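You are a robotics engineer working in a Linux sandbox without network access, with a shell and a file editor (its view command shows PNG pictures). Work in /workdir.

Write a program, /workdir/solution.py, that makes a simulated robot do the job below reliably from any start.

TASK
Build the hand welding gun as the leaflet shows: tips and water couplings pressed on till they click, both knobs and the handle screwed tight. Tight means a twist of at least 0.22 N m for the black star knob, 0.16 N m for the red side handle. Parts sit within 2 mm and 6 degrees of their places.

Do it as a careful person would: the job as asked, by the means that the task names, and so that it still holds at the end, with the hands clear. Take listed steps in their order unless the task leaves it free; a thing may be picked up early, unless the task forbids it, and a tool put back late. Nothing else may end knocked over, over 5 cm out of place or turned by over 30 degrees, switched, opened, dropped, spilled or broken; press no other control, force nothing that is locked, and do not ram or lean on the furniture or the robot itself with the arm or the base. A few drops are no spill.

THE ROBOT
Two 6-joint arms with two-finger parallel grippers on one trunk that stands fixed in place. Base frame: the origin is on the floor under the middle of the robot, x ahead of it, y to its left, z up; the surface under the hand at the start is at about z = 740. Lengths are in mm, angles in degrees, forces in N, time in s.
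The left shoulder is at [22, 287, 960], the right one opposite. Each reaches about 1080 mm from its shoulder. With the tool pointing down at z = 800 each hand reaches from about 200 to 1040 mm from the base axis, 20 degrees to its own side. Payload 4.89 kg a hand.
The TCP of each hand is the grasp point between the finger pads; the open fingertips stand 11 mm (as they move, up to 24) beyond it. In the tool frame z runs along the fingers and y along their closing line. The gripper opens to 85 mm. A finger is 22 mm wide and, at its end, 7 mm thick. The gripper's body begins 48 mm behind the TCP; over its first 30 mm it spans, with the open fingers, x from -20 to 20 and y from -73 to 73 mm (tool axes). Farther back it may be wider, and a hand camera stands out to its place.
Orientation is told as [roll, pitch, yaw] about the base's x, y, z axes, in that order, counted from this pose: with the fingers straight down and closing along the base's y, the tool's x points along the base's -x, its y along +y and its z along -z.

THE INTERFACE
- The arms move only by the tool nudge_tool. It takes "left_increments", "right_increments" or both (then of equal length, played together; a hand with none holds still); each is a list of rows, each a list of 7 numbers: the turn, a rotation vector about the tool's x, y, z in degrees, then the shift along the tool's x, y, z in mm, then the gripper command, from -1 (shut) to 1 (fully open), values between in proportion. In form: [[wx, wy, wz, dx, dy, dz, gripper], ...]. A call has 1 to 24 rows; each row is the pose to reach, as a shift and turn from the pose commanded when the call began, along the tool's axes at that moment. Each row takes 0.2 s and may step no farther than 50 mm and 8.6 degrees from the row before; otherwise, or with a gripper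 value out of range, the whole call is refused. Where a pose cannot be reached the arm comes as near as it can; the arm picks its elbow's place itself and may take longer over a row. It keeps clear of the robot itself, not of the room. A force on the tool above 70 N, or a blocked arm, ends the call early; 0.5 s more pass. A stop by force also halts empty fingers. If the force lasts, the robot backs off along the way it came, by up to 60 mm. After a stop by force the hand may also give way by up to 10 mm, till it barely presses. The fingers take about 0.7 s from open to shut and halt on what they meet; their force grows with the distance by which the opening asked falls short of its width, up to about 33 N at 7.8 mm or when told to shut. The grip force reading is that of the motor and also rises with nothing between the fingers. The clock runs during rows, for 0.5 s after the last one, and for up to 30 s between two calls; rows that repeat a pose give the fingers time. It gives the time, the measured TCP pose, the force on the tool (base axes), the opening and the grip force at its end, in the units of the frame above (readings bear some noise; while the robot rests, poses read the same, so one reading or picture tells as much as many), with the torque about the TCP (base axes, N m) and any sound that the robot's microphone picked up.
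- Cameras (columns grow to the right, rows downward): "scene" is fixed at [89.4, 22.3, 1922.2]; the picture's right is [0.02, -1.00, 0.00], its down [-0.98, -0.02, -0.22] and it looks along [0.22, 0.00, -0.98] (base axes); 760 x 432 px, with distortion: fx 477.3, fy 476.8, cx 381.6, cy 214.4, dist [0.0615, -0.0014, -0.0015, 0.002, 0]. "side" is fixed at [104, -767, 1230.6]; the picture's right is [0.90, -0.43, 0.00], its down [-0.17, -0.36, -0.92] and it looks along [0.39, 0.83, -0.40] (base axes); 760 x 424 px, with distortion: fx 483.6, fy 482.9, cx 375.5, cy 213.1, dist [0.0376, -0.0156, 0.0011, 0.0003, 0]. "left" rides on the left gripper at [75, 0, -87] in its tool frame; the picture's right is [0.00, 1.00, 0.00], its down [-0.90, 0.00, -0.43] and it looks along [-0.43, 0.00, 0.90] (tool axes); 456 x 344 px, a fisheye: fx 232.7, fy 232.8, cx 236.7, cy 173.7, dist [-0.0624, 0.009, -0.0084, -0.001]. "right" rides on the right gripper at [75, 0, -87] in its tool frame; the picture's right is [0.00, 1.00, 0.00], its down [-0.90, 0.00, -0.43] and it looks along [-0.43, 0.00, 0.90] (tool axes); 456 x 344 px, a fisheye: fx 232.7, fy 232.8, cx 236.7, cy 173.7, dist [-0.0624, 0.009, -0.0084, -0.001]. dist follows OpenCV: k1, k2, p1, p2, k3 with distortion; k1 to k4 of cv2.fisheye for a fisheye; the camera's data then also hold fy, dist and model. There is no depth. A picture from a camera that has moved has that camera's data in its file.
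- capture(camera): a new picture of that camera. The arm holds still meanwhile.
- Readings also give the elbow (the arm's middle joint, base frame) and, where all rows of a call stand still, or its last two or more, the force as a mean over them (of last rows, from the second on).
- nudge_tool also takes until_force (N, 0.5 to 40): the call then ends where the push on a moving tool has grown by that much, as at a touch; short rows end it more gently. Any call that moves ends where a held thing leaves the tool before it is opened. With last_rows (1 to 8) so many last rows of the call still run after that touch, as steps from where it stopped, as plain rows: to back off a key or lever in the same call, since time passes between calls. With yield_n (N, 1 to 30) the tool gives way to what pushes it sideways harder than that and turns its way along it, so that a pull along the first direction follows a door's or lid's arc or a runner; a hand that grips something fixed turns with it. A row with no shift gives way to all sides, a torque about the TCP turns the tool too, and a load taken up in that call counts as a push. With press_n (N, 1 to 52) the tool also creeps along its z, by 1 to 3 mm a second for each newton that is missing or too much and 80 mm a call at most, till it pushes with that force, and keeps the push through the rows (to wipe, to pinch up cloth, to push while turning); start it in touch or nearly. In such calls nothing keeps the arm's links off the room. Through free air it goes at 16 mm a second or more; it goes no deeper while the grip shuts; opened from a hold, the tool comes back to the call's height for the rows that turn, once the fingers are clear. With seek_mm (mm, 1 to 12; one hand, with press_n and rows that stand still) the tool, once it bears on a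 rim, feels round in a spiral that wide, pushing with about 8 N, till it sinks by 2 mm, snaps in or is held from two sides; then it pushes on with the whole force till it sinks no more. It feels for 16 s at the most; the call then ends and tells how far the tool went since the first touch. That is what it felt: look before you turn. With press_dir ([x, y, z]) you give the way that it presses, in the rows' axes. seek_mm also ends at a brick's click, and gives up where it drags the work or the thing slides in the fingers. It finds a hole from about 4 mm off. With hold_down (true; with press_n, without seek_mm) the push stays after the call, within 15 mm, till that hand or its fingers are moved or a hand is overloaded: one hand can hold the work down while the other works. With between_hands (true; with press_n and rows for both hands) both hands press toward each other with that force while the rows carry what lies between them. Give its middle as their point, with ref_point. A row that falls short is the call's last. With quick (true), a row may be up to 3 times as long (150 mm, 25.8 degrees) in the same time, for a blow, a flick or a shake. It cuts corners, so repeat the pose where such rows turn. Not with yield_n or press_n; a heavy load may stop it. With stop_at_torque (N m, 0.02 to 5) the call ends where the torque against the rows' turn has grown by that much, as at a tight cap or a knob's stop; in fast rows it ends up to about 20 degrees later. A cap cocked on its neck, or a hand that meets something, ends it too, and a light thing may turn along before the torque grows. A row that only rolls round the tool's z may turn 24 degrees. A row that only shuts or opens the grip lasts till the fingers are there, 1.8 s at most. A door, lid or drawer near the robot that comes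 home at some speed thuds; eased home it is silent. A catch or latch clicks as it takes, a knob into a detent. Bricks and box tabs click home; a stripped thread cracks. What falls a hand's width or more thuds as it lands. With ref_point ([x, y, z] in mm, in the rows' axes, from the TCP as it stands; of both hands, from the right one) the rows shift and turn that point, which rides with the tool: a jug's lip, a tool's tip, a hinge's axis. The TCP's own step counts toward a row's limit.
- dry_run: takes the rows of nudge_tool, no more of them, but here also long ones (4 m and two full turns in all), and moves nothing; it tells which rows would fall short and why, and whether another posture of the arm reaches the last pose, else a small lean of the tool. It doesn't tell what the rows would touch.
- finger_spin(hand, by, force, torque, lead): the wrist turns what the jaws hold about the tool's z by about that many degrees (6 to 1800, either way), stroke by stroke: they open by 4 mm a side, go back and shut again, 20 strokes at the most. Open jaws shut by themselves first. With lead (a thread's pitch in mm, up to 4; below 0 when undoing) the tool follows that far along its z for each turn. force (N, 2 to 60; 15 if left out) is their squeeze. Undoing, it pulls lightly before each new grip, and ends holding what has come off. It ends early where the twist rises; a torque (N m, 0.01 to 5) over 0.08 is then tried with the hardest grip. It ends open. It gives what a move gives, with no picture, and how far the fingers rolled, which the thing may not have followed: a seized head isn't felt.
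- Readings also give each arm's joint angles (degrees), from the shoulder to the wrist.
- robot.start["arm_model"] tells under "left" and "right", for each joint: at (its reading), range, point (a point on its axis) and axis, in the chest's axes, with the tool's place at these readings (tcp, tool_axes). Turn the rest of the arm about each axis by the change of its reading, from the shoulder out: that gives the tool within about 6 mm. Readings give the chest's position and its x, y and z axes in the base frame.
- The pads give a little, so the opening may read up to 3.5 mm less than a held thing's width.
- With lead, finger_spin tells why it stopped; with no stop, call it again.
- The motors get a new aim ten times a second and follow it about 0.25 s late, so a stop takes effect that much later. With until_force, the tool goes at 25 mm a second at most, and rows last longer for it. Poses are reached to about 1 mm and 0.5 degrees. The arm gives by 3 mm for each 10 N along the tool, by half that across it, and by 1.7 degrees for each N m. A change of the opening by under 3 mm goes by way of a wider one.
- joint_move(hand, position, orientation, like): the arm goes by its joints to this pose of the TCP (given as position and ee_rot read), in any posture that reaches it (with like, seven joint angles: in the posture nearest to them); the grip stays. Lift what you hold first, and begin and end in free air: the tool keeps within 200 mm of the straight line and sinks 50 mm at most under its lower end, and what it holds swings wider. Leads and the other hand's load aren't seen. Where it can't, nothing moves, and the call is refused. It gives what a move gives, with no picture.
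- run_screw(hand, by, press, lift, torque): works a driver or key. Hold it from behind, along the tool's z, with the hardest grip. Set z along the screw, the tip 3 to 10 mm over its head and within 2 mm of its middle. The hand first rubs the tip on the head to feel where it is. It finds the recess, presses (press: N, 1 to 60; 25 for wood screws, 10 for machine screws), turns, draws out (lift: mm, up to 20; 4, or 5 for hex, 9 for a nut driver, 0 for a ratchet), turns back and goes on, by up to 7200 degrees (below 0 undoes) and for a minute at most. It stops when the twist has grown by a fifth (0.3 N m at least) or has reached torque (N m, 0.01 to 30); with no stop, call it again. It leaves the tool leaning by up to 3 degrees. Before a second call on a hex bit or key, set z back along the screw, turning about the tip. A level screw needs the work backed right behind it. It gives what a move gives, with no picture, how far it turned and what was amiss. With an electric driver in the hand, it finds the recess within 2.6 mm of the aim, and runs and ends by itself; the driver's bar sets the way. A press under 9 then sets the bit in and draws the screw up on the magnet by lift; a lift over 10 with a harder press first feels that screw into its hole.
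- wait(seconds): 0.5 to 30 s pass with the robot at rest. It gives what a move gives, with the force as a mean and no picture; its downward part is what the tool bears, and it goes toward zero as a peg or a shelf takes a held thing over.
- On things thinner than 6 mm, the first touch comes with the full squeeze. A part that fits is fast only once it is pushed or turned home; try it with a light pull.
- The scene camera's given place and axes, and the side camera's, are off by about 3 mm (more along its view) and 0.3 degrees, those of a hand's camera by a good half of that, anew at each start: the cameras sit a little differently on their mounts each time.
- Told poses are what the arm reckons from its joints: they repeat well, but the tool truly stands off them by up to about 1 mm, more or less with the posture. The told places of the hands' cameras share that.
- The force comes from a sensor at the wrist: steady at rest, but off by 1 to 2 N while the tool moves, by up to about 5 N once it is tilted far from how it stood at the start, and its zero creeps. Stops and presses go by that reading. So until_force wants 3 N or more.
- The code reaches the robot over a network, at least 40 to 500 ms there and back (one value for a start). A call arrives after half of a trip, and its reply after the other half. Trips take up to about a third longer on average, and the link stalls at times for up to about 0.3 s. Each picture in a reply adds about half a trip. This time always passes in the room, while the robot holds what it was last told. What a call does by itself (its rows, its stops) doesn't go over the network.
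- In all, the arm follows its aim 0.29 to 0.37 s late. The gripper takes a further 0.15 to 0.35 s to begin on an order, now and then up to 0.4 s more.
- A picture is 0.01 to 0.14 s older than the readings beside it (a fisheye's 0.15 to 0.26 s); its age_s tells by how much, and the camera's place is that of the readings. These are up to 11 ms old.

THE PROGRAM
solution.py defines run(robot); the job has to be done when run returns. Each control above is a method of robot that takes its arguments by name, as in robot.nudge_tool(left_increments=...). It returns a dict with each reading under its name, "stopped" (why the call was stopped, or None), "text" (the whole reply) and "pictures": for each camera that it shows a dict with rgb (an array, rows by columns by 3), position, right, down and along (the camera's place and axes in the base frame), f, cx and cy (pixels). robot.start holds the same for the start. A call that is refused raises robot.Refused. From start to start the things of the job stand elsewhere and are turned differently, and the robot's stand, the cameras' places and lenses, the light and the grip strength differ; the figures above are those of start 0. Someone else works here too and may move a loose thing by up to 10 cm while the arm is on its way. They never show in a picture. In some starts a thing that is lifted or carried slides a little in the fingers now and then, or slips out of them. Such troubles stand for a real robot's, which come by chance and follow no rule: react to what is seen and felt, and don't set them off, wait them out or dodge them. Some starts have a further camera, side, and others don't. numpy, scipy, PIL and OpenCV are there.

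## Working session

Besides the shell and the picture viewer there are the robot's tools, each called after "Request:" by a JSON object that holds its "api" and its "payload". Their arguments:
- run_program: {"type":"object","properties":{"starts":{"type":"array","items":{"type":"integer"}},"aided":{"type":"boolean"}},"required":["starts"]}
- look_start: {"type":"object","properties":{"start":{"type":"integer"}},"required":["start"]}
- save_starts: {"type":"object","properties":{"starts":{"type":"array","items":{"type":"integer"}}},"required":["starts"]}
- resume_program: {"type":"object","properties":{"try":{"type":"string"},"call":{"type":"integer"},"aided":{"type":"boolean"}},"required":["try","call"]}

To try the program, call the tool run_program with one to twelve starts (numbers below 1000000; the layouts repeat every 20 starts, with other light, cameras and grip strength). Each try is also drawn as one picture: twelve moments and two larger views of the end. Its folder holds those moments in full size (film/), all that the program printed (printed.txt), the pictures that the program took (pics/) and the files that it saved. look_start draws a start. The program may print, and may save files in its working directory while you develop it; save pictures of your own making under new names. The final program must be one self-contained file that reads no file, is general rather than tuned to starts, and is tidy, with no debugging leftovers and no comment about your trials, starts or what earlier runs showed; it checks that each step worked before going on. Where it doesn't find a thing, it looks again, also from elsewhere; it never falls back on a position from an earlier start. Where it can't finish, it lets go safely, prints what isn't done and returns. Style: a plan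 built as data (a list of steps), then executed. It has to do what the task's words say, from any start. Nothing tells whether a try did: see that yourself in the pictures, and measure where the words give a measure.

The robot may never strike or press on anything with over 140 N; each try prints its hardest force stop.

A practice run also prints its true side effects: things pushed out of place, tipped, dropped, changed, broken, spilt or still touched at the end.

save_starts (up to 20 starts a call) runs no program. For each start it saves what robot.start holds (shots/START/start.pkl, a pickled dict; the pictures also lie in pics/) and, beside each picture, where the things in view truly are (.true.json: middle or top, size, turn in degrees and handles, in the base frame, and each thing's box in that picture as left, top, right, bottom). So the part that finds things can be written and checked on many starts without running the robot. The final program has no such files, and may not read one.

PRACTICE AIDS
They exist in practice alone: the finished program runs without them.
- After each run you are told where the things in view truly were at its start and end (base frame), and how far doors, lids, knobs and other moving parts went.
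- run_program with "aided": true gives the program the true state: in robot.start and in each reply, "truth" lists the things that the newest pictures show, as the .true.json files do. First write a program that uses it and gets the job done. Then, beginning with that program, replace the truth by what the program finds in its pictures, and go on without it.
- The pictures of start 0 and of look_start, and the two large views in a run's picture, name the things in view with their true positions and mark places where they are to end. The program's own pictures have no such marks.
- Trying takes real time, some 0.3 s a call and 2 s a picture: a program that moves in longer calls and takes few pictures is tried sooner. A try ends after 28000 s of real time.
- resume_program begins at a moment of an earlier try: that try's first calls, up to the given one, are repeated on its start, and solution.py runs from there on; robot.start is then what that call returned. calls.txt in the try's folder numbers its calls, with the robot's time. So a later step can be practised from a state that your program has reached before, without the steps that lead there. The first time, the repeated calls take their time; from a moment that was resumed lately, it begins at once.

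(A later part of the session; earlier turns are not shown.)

View /workdir/t.png

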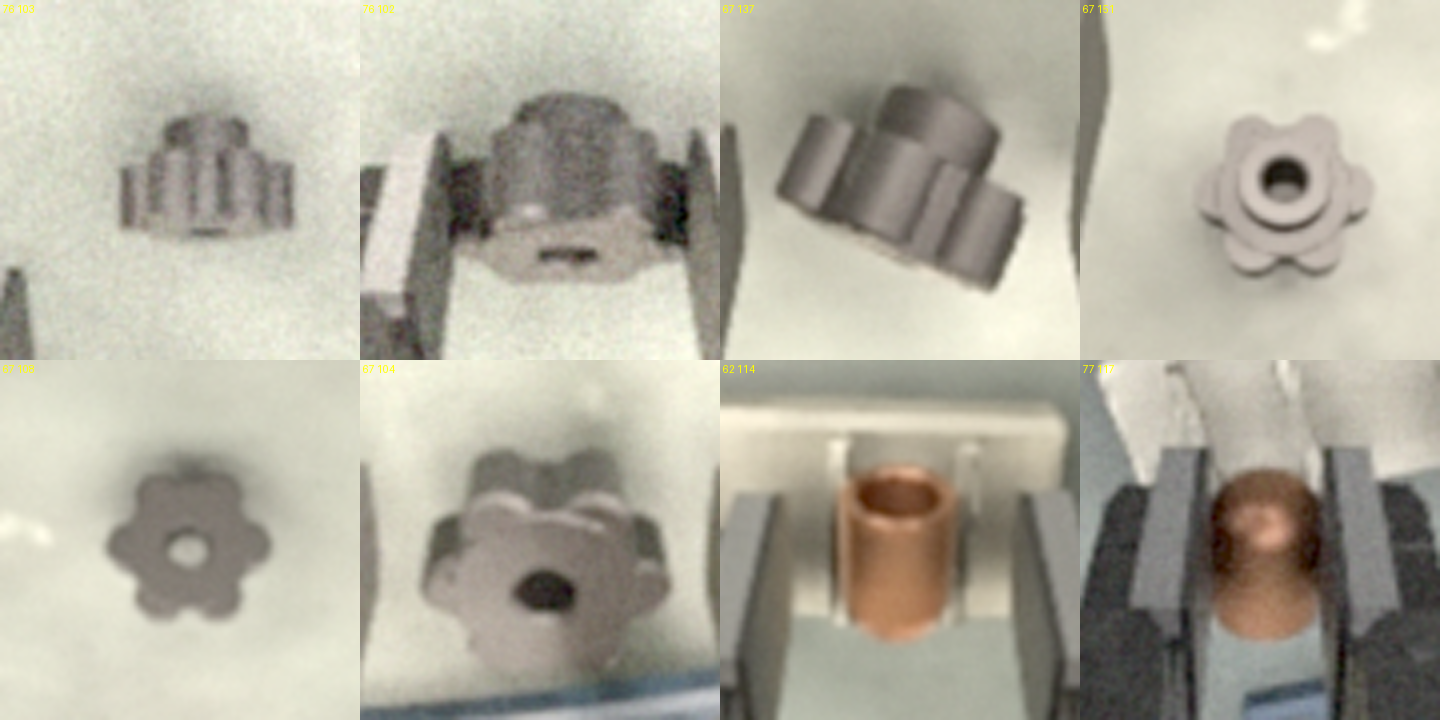

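```bash
cd /workdir; wc src/*.py dev/*.py; cat src/a_head.py src/b_shape.py src/c_models.py src/cc_kinds.py
```

```text
    69    173   1562 src/a_head.py
   141    853   6909 src/b_shape.py
   235   1190   8034 src/c_models.py
   100    796   5633 src/cc_kinds.py
   124    747   6386 src/d_vision.py
    35    156   1481 src/dd_ground.py
   250   1797  14495 src/e_detect.py
   182   1054   9220 src/f_arm.py
   148    951   7750 src/g_plan.py
   171   1061   8968 src/h_scene.py
   388   2195  20472 src/i_work.py
    31    255   1983 src/y_steps.py
    18     51    545 src/z_main.py
    12     31    516 dev/all.py
    41    129   2242 dev/base.py
    45     96   2059 dev/cam.py
    25    108   1150 dev/data.py
    32    149   1317 dev/debug.py
    33     77   1642 dev/e1.py
    25     65   1473 dev/e2.py
    64    163   4284 dev/e3.py
    15     52    843 dev/e4.py
    30     90   1394 dev/e5.py
    72    170   4731 dev/e6.py
    16     84    789 dev/e7.py
    34    128   1549 dev/e8.py
     5     31    384 dev/ed.py
     4     12    159 dev/fake.py
    40    114   2452 dev/fitjig.py
    16     91    925 dev/fitjig2.py
     5     12    267 dev/fitjig3.py
    36     91   2113 dev/fitp2.py
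    45    137   2957 dev/fitp3.py
     9     30    735 dev/fitp4.py
    25     74   1398 dev/fitparts.py
   109    311   6123 dev/fw.py
    15     75    936 dev/fw2.py
    15     29    870 dev/leaf.py
    27     88   1803 dev/lib.py
    90    359   4951 dev/mock.py
    12     43    562 dev/mont.py
    72    640   4528 dev/p1.py
   165   1081   9174 dev/p2.py
    54    250   3439 dev/rs.py
    28     94   1560 dev/sheet.py
    15     44    984 dev/side1.py
    23    107   1151 dev/surv.py
     7     35    320 dev/sv.py
     7     13    455 dev/t1.py
    22    119   1824 dev/t10.py
    12     60    811 dev/t11.py
    14     41    742 dev/t12.py
    12     64    917 dev/t13.py
    17    128   1256 dev/t14.py
    15     64    751 dev/t15.py
     5     12    211 dev/t16.py
    15     40   1097 dev/t17.py
    12     54    755 dev/t18.py
    12     27    519 dev/t19.py
    20     52    873 dev/t2.py
     6     19    364 dev/t20.py
     5     25    248 dev/t21.py
    11     33    728 dev/t22.py
    12     53    900 dev/t23.py
    34    115   1942 dev/t24.py
    20    125   1686 dev/t25.py
    19     85   1579 dev/t26.py
     8     32    409 dev/t27.py
    26    121   1395 dev/t28.py
    24    114   1302 dev/t29.py
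    33    125   2266 dev/t3.py
     8     19    367 dev/t30.py
     8     21    546 dev/t31.py
     7     42    656 dev/t32.py
    12     44    596 dev/t4.py
    13     50    721 dev/t5.py
     6     21    334 dev/t6.py
    10     33    467 dev/t7.py
    22     88   1242 dev/t8.py
    13     51    978 dev/t9.py
     7     20    251 dev/truth.py
  3620  18279 194406 total
import contextlib
import functools
import itertools
import re
from collections import namedtuple

import cv2
import numpy as np
from scipy import ndimage
from scipy.spatial.transform import Rotation

TABLE = 740.0                       # height of the bench top
UP = np.array([0.0, 0.0, 1.0])


# ------------------------------------------------------------------ poses

def turn(vector):
    """Rotation matrix of a rotation vector in degrees."""
    return Rotation.from_rotvec(np.asarray(vector, float), degrees=True).as_matrix()


def turn_of(matrix):
    return Rotation.from_matrix(matrix[:3, :3]).as_rotvec(degrees=True)


def pose(position=(0, 0, 0), rotation=None):
    out = np.eye(4)
    out[:3, 3] = position
    if rotation is not None:
        out[:3, :3] = rotation
    return out


def flat(x, y, z, yaw=0.0):
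    return pose((x, y, z), turn((0, 0, yaw)))


def step(six):
    """Pose of a shift (mm) and a rotation vector (degrees)."""
    return pose(six[:3], turn(six[3:]))


def inverse(frame):
    return pose(-frame[:3, :3].T @ frame[:3, 3], frame[:3, :3].T)


def apply(frame, points):
    return np.asarray(points, float) @ frame[:3, :3].T + frame[:3, 3]


def shifted(frame, by):
    return pose(frame[:3, 3] + by, frame[:3, :3])


def bearing(vector):
    return float(np.degrees(np.arctan2(vector[1], vector[0])))


def yaw_of(frame):
    return bearing(frame[:3, 0])


def unit(vector):
    return vector / np.maximum(np.linalg.norm(vector, axis=-1, keepdims=True), 1e-9)


def wrap(angle):
    return (angle + 180.0) % 360.0 - 180.0


# ------------------------------------------------------------------ solid models

def rectangle(x0, x1, y0, y1):
    return [(x0, y0), (x1, y0), (x1, y1), (x0, y1)]


def arc(x, y, radius, start=0.0, end=360.0, count=12):
    angles = np.radians(np.linspace(start, end, count, endpoint=end - start != 360))
    return [(x + radius * np.cos(a), y + radius * np.sin(a)) for a in angles]


def across(axis):
    """Two unit vectors square to an axis and to each other."""
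    first = unit(np.cross(axis, (0, 1, 0) if abs(axis[1]) < 0.9 else (1, 0, 0)))
    return first, np.cross(axis, first)


def circle(centre, radius, axis, count):
    """Points on a circle, and its direction at each."""
    u, v = across(np.asarray(axis, float))
    angles = np.arange(count)[:, None] * 2 * np.pi / count
    return centre + radius * (np.cos(angles) * u + np.sin(angles) * v), np.cos(angles) * v - np.sin(angles) * u


Solid = namedtuple("Solid", "normals offsets corners colour")
Relief = namedtuple("Relief", "origin heights colours")


class Shape:
    """A rigid thing: the edges a camera sees, and convex solids that hide and collide."""

    def __init__(self, colour):
        self.colour = colour        # of the solids added next
        self.points, self.tangents = np.zeros((0, 3)), np.zeros((0, 3))
        self.rods, self.balls = [], []      # their outline depends on the viewpoint
        self.solids, self.holes = [], []

    def _add(self, points, tangents):
        self.points = np.vstack([self.points, points])
        self.tangents = np.vstack([self.tangents, tangents])

    def line(self, corners, z, spacing=3.0, frame=np.eye(4)):
        for a, b in zip(corners, corners[1:]):
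            a, b = apply(frame, [(*a, z), (*b, z)])
            count = max(1, round(np.linalg.norm(b - a) / spacing))
            along = (np.arange(count)[:, None] + 0.5) / count
            self._add(a + along * (b - a), np.tile(unit(b - a), (count, 1)))

    def ring(self, centre, radius, axis=UP, count=24):
        self._add(*circle(centre, radius, axis, count))

    def solid(self, outline, z0, z1, frame=np.eye(4)):
        """A prism on a convex, anticlockwise outline."""
        outline = np.array(outline, float)
        sides = np.roll(outline, -1, 0) - outline
        normals = unit(np.c_[sides[:, 1], -sides[:, 0], np.zeros(len(sides))])
        offsets = np.r_[(normals[:, :2] * outline).sum(1), z1, -z0]
        normals = np.vstack([normals, UP, -UP]) @ frame[:3, :3].T
        corners = apply(frame, [(x, y, z) for x, y in outline for z in (z0, z1)])
        self.solids.append(Solid(normals, offsets + normals @ frame[:3, 3], corners, self.colour))

    def block(self, x0, x1, y0, y1, z0, z1, rounded=1.0, spacing=3.0):
        self.solid(rectangle(x0, x1, y0, y1), z0, z1)
        for y in (y0, y1):
            self.line([(x0 + rounded, y), (x1 - rounded, y)], z1, spacing)
        for x in (x0, x1):
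            self.line([(x, y0 + rounded), (x, y1 - rounded)], z1, spacing)

    def rod(self, start, end, radius, rims="", samples=4, taper=0.0):
        """A cylinder, or a cone that narrows by taper; rims names the ends that show a circle."""
        start, end = np.array(start, float), np.array(end, float)
        axis = unit(end - start)
        self.solid(arc(0, 0, radius - taper / 2), 0, np.linalg.norm(end - start),
                   pose(start, np.array([*across(axis), axis]).T))
        if samples:
            self.rods.append((start, end, radius, taper, samples))
        if "s" in rims:
            self.ring(start, radius, axis)
        if "e" in rims:
            self.ring(end, radius - taper, axis)

    def post(self, x, y, radius, z0, z1, rims="", samples=4, taper=0.0):
        self.rod((x, y, z0), (x, y, z1), radius, rims, samples, taper)

    def hole(self, x, y, radius, z0, z1):
        self.holes.append(((x, y, z1), radius))
        for z in (z0, z1):
            self.ring((x, y, z), radius, count=16)

    def edges(self, eye):
        """Edge points and their directions, as seen from eye."""
        outlines = [circle(centre, radius, unit(eye - centre), 32) for centre, radius in self.balls]
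        points, tangents = map(list, zip((self.points, self.tangents), *outlines))
        for start, end, radius, taper, samples in self.rods:
            axis = unit(end - start)
            out = eye - start - axis * ((eye - start) @ axis)
            near = min(1.0, radius / max(np.linalg.norm(out), 1e-6))
            for side in (1, -1):
                rim = near * unit(out) + side * np.sqrt(1 - near ** 2) * np.cross(axis, unit(out))
                first, run = start + radius * rim, end - start - taper * rim
                points.append(first + (np.arange(samples)[:, None] + 0.5) / samples * run)
                tangents.append(np.tile(unit(run), (samples, 1)))
        return np.vstack(points), np.vstack(tangents)

    def hides(self, points, eye, margin=-0.6):
        """Which points lie behind a solid, each solid grown by margin."""
        hidden = np.zeros(len(points), bool)
        for solid in self.solids:
            rate = (eye - points) @ solid.normals.T
            rate[np.abs(rate) < 1e-9] = 1e-9
            t = (solid.offsets + margin - points @ solid.normals.T) / rate
            hidden |= np.where(rate < 0, t, 0).max(1) < np.where(rate > 0, t, 1).min(1).clip(max=1)
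        return hidden

    def distance(self, points):
        """About how far each point lies outside the shape."""
        return np.min([(points @ solid.normals.T - solid.offsets).max(1) for solid in self.solids], 0)

    def corners(self):
        return np.vstack([solid.corners for solid in self.solids])

    def relief(self, frame, cell=1.0, border=0):
        """The shape seen from straight above, on a grid: heights (-inf beside it) and colours."""
        corners = apply(frame, self.corners())[:, :2] / cell
        origin = np.floor(corners.min(0)).astype(int) - border
        size = np.ceil(corners.max(0)).astype(int) + border + 1 - origin
        heights, colours = np.full(size, -np.inf), np.full(size, "", object)
        for solid in self.solids:
            normals = solid.normals @ frame[:3, :3].T
            corners = apply(frame, solid.corners)[:, :2] / cell - origin
            (x0, y0), (x1, y1) = corners.min(0).astype(int), corners.max(0).astype(int) + 1
            places = cell * (np.stack(np.mgrid[x0:x1, y0:y1], -1) + origin)
            room = solid.offsets + normals @ frame[:3, 3] - places @ normals[:, :2].T
            slope = np.where(np.abs(normals[:, 2]) < 1e-6, 1e-6, normals[:, 2])
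            top, bottom = (room / slope)[..., slope > 0].min(-1), (room / slope)[..., slope < 0].max(-1)
            seen = (top >= bottom) & (top > heights[x0:x1, y0:y1])
            heights[x0:x1, y0:y1][seen] = top[seen]
            colours[x0:x1, y0:y1][seen] = solid.colour
        return Relief(origin, heights, colours)


# ------------------------------------------------------------------ the jig and the parts
# The gun's frame has its origin on the bench under the pivot pin, x toward the tips and
# y toward the long arm's side. Each part's frame has its origin on its underside.

PIVOT, STUD_PLAIN, STUD_THREADED = (0, 0), (-35, -110), (15, -110)
STUD_BUS, STUD_ARM = (41, -57), (41, 0)
POST, ARM_EYE = (-83, -130), (-83, 0)
SOCKET_BLUE, SOCKET_RED, STUD_HANDLE = (-157, -107), (-157, -67), (-157, -12)
STUB_X, SHOULDER = 119.0, 17.5      # the stubs that take the tips; how far from its arm's middle a tip stops
GROOVES, TIP_IN_TRAY = (-22, 22), 16.0      # where the axes of the tips lie in their tray
DECK = 36.0                         # height of the gun's base plate


def jig_shape():
    s = Shape("navy")
    s.solid(rectangle(-196, 108, -143, 31), 0, 14)
    s.colour = "steel"
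    s.block(-192, 70.8, -141.8, 21.1, 25, DECK - 0.3, rounded=14, spacing=5)
    s.post(*STUD_HANDLE, 3.6, 82, 93, samples=3)
    s.post(*POST, 9.75, DECK + 3, 57.8, "e")
    s.hole(*POST, 4.6, 50, 57.8)
    s.post(*PIVOT, 5.8, DECK, 48, samples=3)
    s.post(*PIVOT, 3.85, 54, 102.5, samples=10)
    s.post(*STUD_PLAIN, 3.85, 41, 86, samples=10)
    s.post(*STUD_PLAIN, 2.5, 86, 92, samples=0)
    s.post(*STUD_THREADED, 3.85, 41, 102.5, samples=10)
    s.post(*STUD_BUS, 3.85, 57, 75)
    s.post(*STUD_BUS, 2.5, 75, 80, samples=0)
    s.colour = "cream"
    s.block(78.8, 91, -125, 15, 13, 40, rounded=3, spacing=5)
    s.block(-71.2, -54.8, -8.2, 8.2, DECK, 41, rounded=2)
    s.colour = "copper"
    s.block(-124, 35.5, -119.8, -100.2, DECK, 40, rounded=2, spacing=5)
    s.block(-124, 27, -67.1, -46.9, DECK, 41, rounded=2, spacing=5)
    s.block(26.8, 68.7, -68.1, -45.9, DECK, 57, rounded=2)
    s.colour = "teal"
    s.solid(rectangle(-190, -124, -123, 13), DECK, 82)
    for socket, colour in ((SOCKET_BLUE, "blue"), (SOCKET_RED, "red")):
        s.colour = colour
        s.post(*socket, 13.85, 82, 82.7, "e", samples=0)
        s.colour = "brass"
        s.post(*socket, 8.8, 82, 92.6, "e", samples=0)
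        s.hole(*socket, 5.4, 85, 92.6)
    return s


def backdrop_shape():
    """The back of the bench and the wall, in the gun's frame: no place for a hand."""
    s = Shape("any")
    s.solid(rectangle(-700, 700, 295, 450), 0, 260)
    s.solid(rectangle(-700, 700, 395, 450), 0, 900)
    return s


def leaflet_shape():
    """The leaning front of a folded card; x runs from its lower edge to the back."""
    s = Shape("any")
    s.solid([(0, 0), (153, 0), (153, 265)], -213, 213, step((0, 0, 0, 90, 0, 0)))
    s.line(rectangle(0, 306, -213, 213) + [(0, -213)], 0, 10, step((0, 0, 0, 0, -60, 0)))
    return s


def rack_shape():
    s = Shape("cream")
    s.block(-87.5, 87.5, -20, 20, 0, 27, rounded=4)
    for x in (-66, -22, 22, 66):
        s.hole(x, 0, 5, 10, 27)
    return s


def tray_shape():
    s = Shape("cream")
    s.block(-18, 18, -45, 45, 0, 6.5, rounded=3)
    for y in GROOVES:
        s.colour = "cream"
        s.solid(rectangle(-17, 17, y - 11, y + 11), 0, 11.4)
        s.colour = "copper"
        s.solid(rectangle(-10, 10, y - 7, y + 7), 0, 11.5)
    return s


def bush_shape():
    s = Shape("brass")
    s.post(0, 0, 14.9, 0, 5.3, "se", samples=0)
    s.post(0, 0, 8.85, 5.3, 21, "se")
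    s.hole(0, 0, 7, 0, 21)
    return s


def add_stub(s, x, side):
    s.rod((x, side * 8.7, 8), (x, side * SHOULDER, 8), 6.9, samples=3)
    s.rod((x, side * SHOULDER, 8), (x, side * 27, 8), 5.3, samples=3)


def long_arm_shape():
    s = Shape("copper")
    for k in (1, -1):
        s.line([(-93, k * 8.7), (-21.8, k * 8.7), (-5, k * 14.8)], 16)
        s.line([(5, k * 14.8), (21.8, k * 8.7), (128, k * 8.7)], 16)
    for x in (-93.8, 129.3):
        s.line([(x, -7.5), (x, 7.5)], 16)
    s.solid(rectangle(-93.8, 129.3, -8.7, 8.7), 0, 16)
    s.solid([(-22, -8.7), (0, -15.5), (22, -8.7), (22, 8.7), (0, 15.5), (-22, 8.7)], 0, 16)
    s.hole(*PIVOT, 9.8, 0, 16)
    s.hole(*ARM_EYE, 4.75, 0, 16)
    add_stub(s, STUB_X, -1)
    s.colour = "steel"
    s.post(*STUD_ARM, 3.8, 16, 34)
    s.post(*STUD_ARM, 2.5, 34, 40, samples=0)
    return s


def short_arm_shape():
    s = Shape("copper")
    s.block(-65.8, 115.1, -8.7, 8.7, 0, 15.8, rounded=2)
    for x in (0, -50):
        s.hole(x, 0, 4.75, 0, 16)
    add_stub(s, STUB_X - STUD_THREADED[0], 1)
    return s


def cylinder_shape():
    s = Shape("steel")
    s.post(65, 0, 10.2, 12, 22, "e", samples=0)
    lug = [(-47, 10.6), *arc(-65, 0, 10.6, 90, 270, 9), (-47, -10.6)]
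    s.line(lug, 22)
    s.solid(lug, 12, 22)
    for x in (-65, 65):
        s.hole(x, 0, 4.4, 12, 22)
    s.rod((-33, 0, 17), (21, 0, 17), 15.2, samples=12)
    s.rod((36, 0, 17), (55, 0, 17), 3.6)
    for x in (-40, 28):
        s.colour = "navy"
        s.solid(rectangle(x - 7, x + 7, -17, 17), 0, 34)
        s.colour = "brass"
        s.post(x, 0, 4, 34, 39.3, "e", samples=0)
    return s


def pin_shape():
    s = Shape("steel")
    s.post(0, 0, 2.5, 0, 3, samples=0)
    s.post(0, 0, 3.85, 3, 22.5)
    s.post(0, 0, 8.8, 22.5, 36, "se")
    return s


def shunt_shape():
    s = Shape("copper")
    for y in (-28.5, 28.5):
        s.block(-11.6, 15.9, y - 9.8, y + 9.8, 0, 14, rounded=1.5)
        s.hole(0, y, 4.7, 0, 14)
    for radius in (24, 32.1):
        s.line(arc(16, 0, radius, -80, 80, 25), 14)
    for a in range(-90, 90, 30):
        s.solid(arc(16, 0, 32.1, a, a + 30, 3) + arc(16, 0, 24, a + 30, a, 2), 0, 14)
    return s


def tube_shape(radius, height, colour):
    s = Shape(colour)
    s.post(0, 0, radius, 0, height, "se")
    s.hole(0, 0, 4.3, 0, height)
    return s


def plate_shape():
    s = Shape("yellow")
    rim = [*arc(0, 55, 15, 90, 162, 5), *arc(-35, -55, 15, 162, 270, 7), *arc(15, -55, 15, 270, 334, 5),
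           *arc(41, -2, 15, 334, 360, 3), *arc(41, 55, 15, 0, 90, 6)]
    s.solid(rim, 0, 4.5)
    s.line(rim + rim[:1], 4.3, 4)
    for x, y in (PIVOT, STUD_PLAIN, STUD_THREADED):
        s.hole(x, y + 55, 4.4, 0, 4.3)
    s.solid([(-10, 4), (28, 4), *arc(9, 17.5, 19, 0, 180, 7)], -6, 6, step((0, 0, 0, 90, 0, 0)))
    return s


def knob_shape():
    s = Shape("black")
    s.post(0, 0, 9, 0, 6, samples=0)
    s.post(0, 0, 13, 6, 22, samples=0)
    s.hole(0, 0, 4.7, 0, 22)
    for a in range(0, 360, 60):
        x, y = 12.7 * np.cos(np.radians(a)), 12.7 * np.sin(np.radians(a))
        s.post(x, y, 5.1, 6, 20.5, samples=0)
        s.line(arc(x, y, 5.1, a - 70, a + 70, 7), 20.5)
    return s


def tip_shape():
    """Axis z, from the mouth to the nose."""
    s = Shape("copper")
    s.post(0, 0, 7.9, 0, 15, "s", samples=8)
    s.hole(0, 0, 5.8, 0, 0)
    s.post(0, 0, 5.7, 15, 20.3, samples=0)
    s.post(0, 0, 2.5, 20.3, 22.7, samples=0)
    s.balls.append(((0, 0, 15), 7.9))
    return s


def coupling_shape(colour):
    s = Shape(colour)
    s.post(0, 0, 9.35, 11, 28, "se", samples=6)
    s.colour = "brass"
    s.post(0, 0, 4.85, 0, 11)
    s.post(0, 0, 4, 28, 41)
    s.ring((0, 0, 41), 3.5, count=16)
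    return s


def handle_shape():
    s = Shape("red")
    s.post(0, 0, 18.8, 0, 6, "se", samples=0)
    s.post(0, 0, 14.3, 6, 82.2, "e", samples=14)
    s.post(0, 0, 11.4, 82.2, 85.3, "e", samples=0)
    return s


def reach_of_fingers(opening):
    """How far the fingertips stand beyond the TCP."""
    return np.sqrt(57.5 ** 2 - (opening / 2 - 5.7) ** 2) - 33.2


def gripper_boxes(opening):
    """The hand as boxes (x0, x1, y0, y1, z0, z1) in the tool's frame; fingers first, camera last."""
    tip, inner = reach_of_fingers(opening), opening / 2
    finger = [(11, inner, inner + 7.5, tip - 20, tip),
              (11, inner, inner + 13, tip - 38, tip - 20),
              (14, inner + 2, inner + 31, tip - 58, tip - 38),
              (20, min(inner + 2, 12), max(inner + 31, 62), -80, tip - 48)]
    boxes = [(-x, x, *sorted((k * y0, k * y1)), z0, z1) for x, y0, y1, z0, z1 in finger for k in (1, -1)]
    return boxes + [(-30, 30, -40, 40, -90, -62), (-42, 42, -42, 42, -200, -80), (40, 95, -20, 20, -115, -70)]


# ------------------------------------------------------------------ kinds of things

# A grip closes on a point along the part's y, turned if need be; depths tell how far the fingertips pass that point.
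Grip = namedtuple("Grip", "point width depths turned", defaults=((0, 0, 0),))


class Kind:
    """A sort of thing: its shape, the ways it can rest on the bench and where it can be gripped."""

    def __init__(self, name, shape, period=360, tilts=(0,), landings=(0,), grips=(), ends=()):
        self.name, self.shape, self.grips = name, shape, [Grip(*grip) for grip in grips]
        self.period = period        # turn about its z after which it looks the same; 0 if round
        corners = shape.corners()
        length = corners[:, 2].max()
        if period < 360 and not ends:
            ends = [((0, 0, length / 2), length, (5, 2), (90, 0, 0))]
        self.ends = [Grip(*grip) for grip in ends]      # no good for lifting, but for dragging it out of a tight place
        self.middle = (corners.min(0) + corners.max(0)) / 2
        self.radius = np.linalg.norm((corners - self.middle)[:, :2], axis=1).max()
        self.skin = np.vstack([corners, shape.points])
        self.tilts = np.array(tilts)
        self.rests = [self.tilted(tilt) for tilt in tilts]
        self.landings = [self.tilted(tilt) for tilt in landings]        # how it may be let go, the best first

    def tilted(self, tilt):
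        frame = step((0, 0, 0, 0, tilt, 0)) @ flat(0, 0, 0, self.period / 2 if tilt % 180 else 0)
        return shifted(frame, (0, 0, -apply(frame, self.skin)[:, 2].min()))

    def rest_of(self, frame):
        """The number of the rest that a pose is nearest to."""
        return int(np.abs(self.tilts - np.degrees(np.arccos(np.clip(frame[2, 2], -1, 1)))).argmin())

    def period_at(self, frame):
        """The turn about the vertical that leaves it looking the same when it lies like this."""
        return self.period if abs(frame[2, 2]) > 0.95 else 360

    def poses_at(self, spot, attitude, yaws=range(0, 360, 15)):
        """The poses in which it stands on a spot of the bench, tilted like attitude."""
        lowest = apply(attitude, self.skin)[:, 2].min()
        frame = shifted(attitude, -np.r_[apply(attitude, self.middle)[:2], lowest])
        frames = [frame] if abs(frame[2, 2]) > 0.99 or self.period == 360 else [frame, frame @ flat(0, 0, 0, 180)]
        return [flat(*spot[:2], TABLE, yaw) @ frame for yaw in yaws for frame in frames]

    def settled(self, frame):
        """The pose that it comes to rest in when it is let go."""
        rest = self.rests[self.rest_of(frame)]
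        axis = 0 if abs(rest[2, 2]) > 0.95 else 2
        return self.poses_at(apply(frame, self.middle), rest, [bearing(frame[:3, axis]) - bearing(rest[:3, axis])])[0]

    def alike(self, frame):
        """The poses that cannot be told from this one."""
        period = self.period or (15 if abs(frame[2, 2]) > 0.95 else 180)
        return [frame @ flat(0, 0, 0, yaw) for yaw in range(0, 360, period)]


JIG = Kind("jig", jig_shape())
BACKDROP = Kind("backdrop", backdrop_shape())
LEAFLET = Kind("leaflet", leaflet_shape())
RACK = Kind("rack", rack_shape(), 180)
TRAY = Kind("tray", tray_shape(), 180)
BUSH = Kind("flanged bush", bush_shape(), 0, [0, 111, 180], [0, 21, 36, 111, 135],
            [((0, 0, 14), 17.7, (6, 4)), ((0, 0, 3), 29.8, (7, 4))])
LONG_ARM = Kind("long arm", long_arm_shape(), grips=[((x, 0, 10), 17.7, (7, 4)) for x in (34, 42)],
                ends=[((x, 0, 10), 17.7, (6, 3)) for x in (-50, 90, -85)])
SHORT_ARM = Kind("short arm", short_arm_shape(), grips=[((x, 0, 10), 17.7, (7, 4)) for x in (25, 15, 35)],
                 ends=[((x, 0, 10), 17.7, (6, 3)) for x in (-25, 75, -58)])
CYLINDER = Kind("air cylinder", cylinder_shape(), grips=[((x, 0, 17), 30.5, (9, 5)) for x in (-6, -13, 1)],
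                ends=[((x, 0, 17), 21, (6, 3)) for x in (-65, 65)])
PIN = Kind("clevis pin", pin_shape(), 0, [0, 90, 180], [90, 105, 120],
           [((0, 0, 30), 17.8, (5, 3.5)), ((0, 0, 12), 7.7, (6, 3.5))])
SHUNT = Kind("shunt", shunt_shape(), grips=[((4, 0, 9), 76.8, (6, 4)), ((4, 28.5, 9), 19.6, (6, 4)),
                                            ((4, -28.5, 9), 19.6, (6, 4))])
COLLAR = Kind("steel collar", tube_shape(9.9, 11.8, "steel"), 0, [0, 90], [0, 15, 30, 90],
              [((0, 0, z), 19.6, (4.5, 3)) for z in (7.5, 9)])
SPACER = Kind("nylon spacer", tube_shape(10.9, 26, "cream"), 0, [0, 90], [0, 15, 90], [((0, 0, 16), 21.8, (7, 4))])
PLATE = Kind("side plate", plate_shape(), grips=[((9, 0, 22), 12, (12, 6))])
KNOB = Kind("star knob", knob_shape(), 60, [0, 90, 180], [0, 15, 90, 105],
            [((0, 0, 14), 32.2, (7, 4)), ((0, 0, 14), 35.6, (7, 4), (0, 0, 30))])
TIP = Kind("tip", tip_shape(), 0, [90, 0], [90, 75], [((0, 0, 12), 15.8, (5, 3))])
HANDLE = Kind("side handle", handle_shape(), 0, [0, 93.4], [0, 93.4], [((0, 0, 68), 28.6, (12, 6))],
              [((0, 0, z), 28.6, (8, 4)) for z in (22, 45, 82)])
RED_COUPLING, BLUE_COUPLING = (
    Kind(colour + " coupling", coupling_shape(colour), 0, [0, 90], [0, 90], [((0, 0, 21), 18.7, (6, 4))])
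    for colour in ("red", "blue"))


class Thing:
    def __init__(self, kind, frame):
        self.kind, self.frame = kind, frame
        self.merit = 0.0            # how well the pictures bore it out when it was found

    @property
    def middle(self):
        return apply(self.frame, self.kind.middle)

    def covers(self, point):
        """Whether the thing stands on the bench under a point."""
        return self.kind.shape.distance(apply(inverse(self.frame), [(*point[:2], TABLE + 1)]))[0] < 0
```

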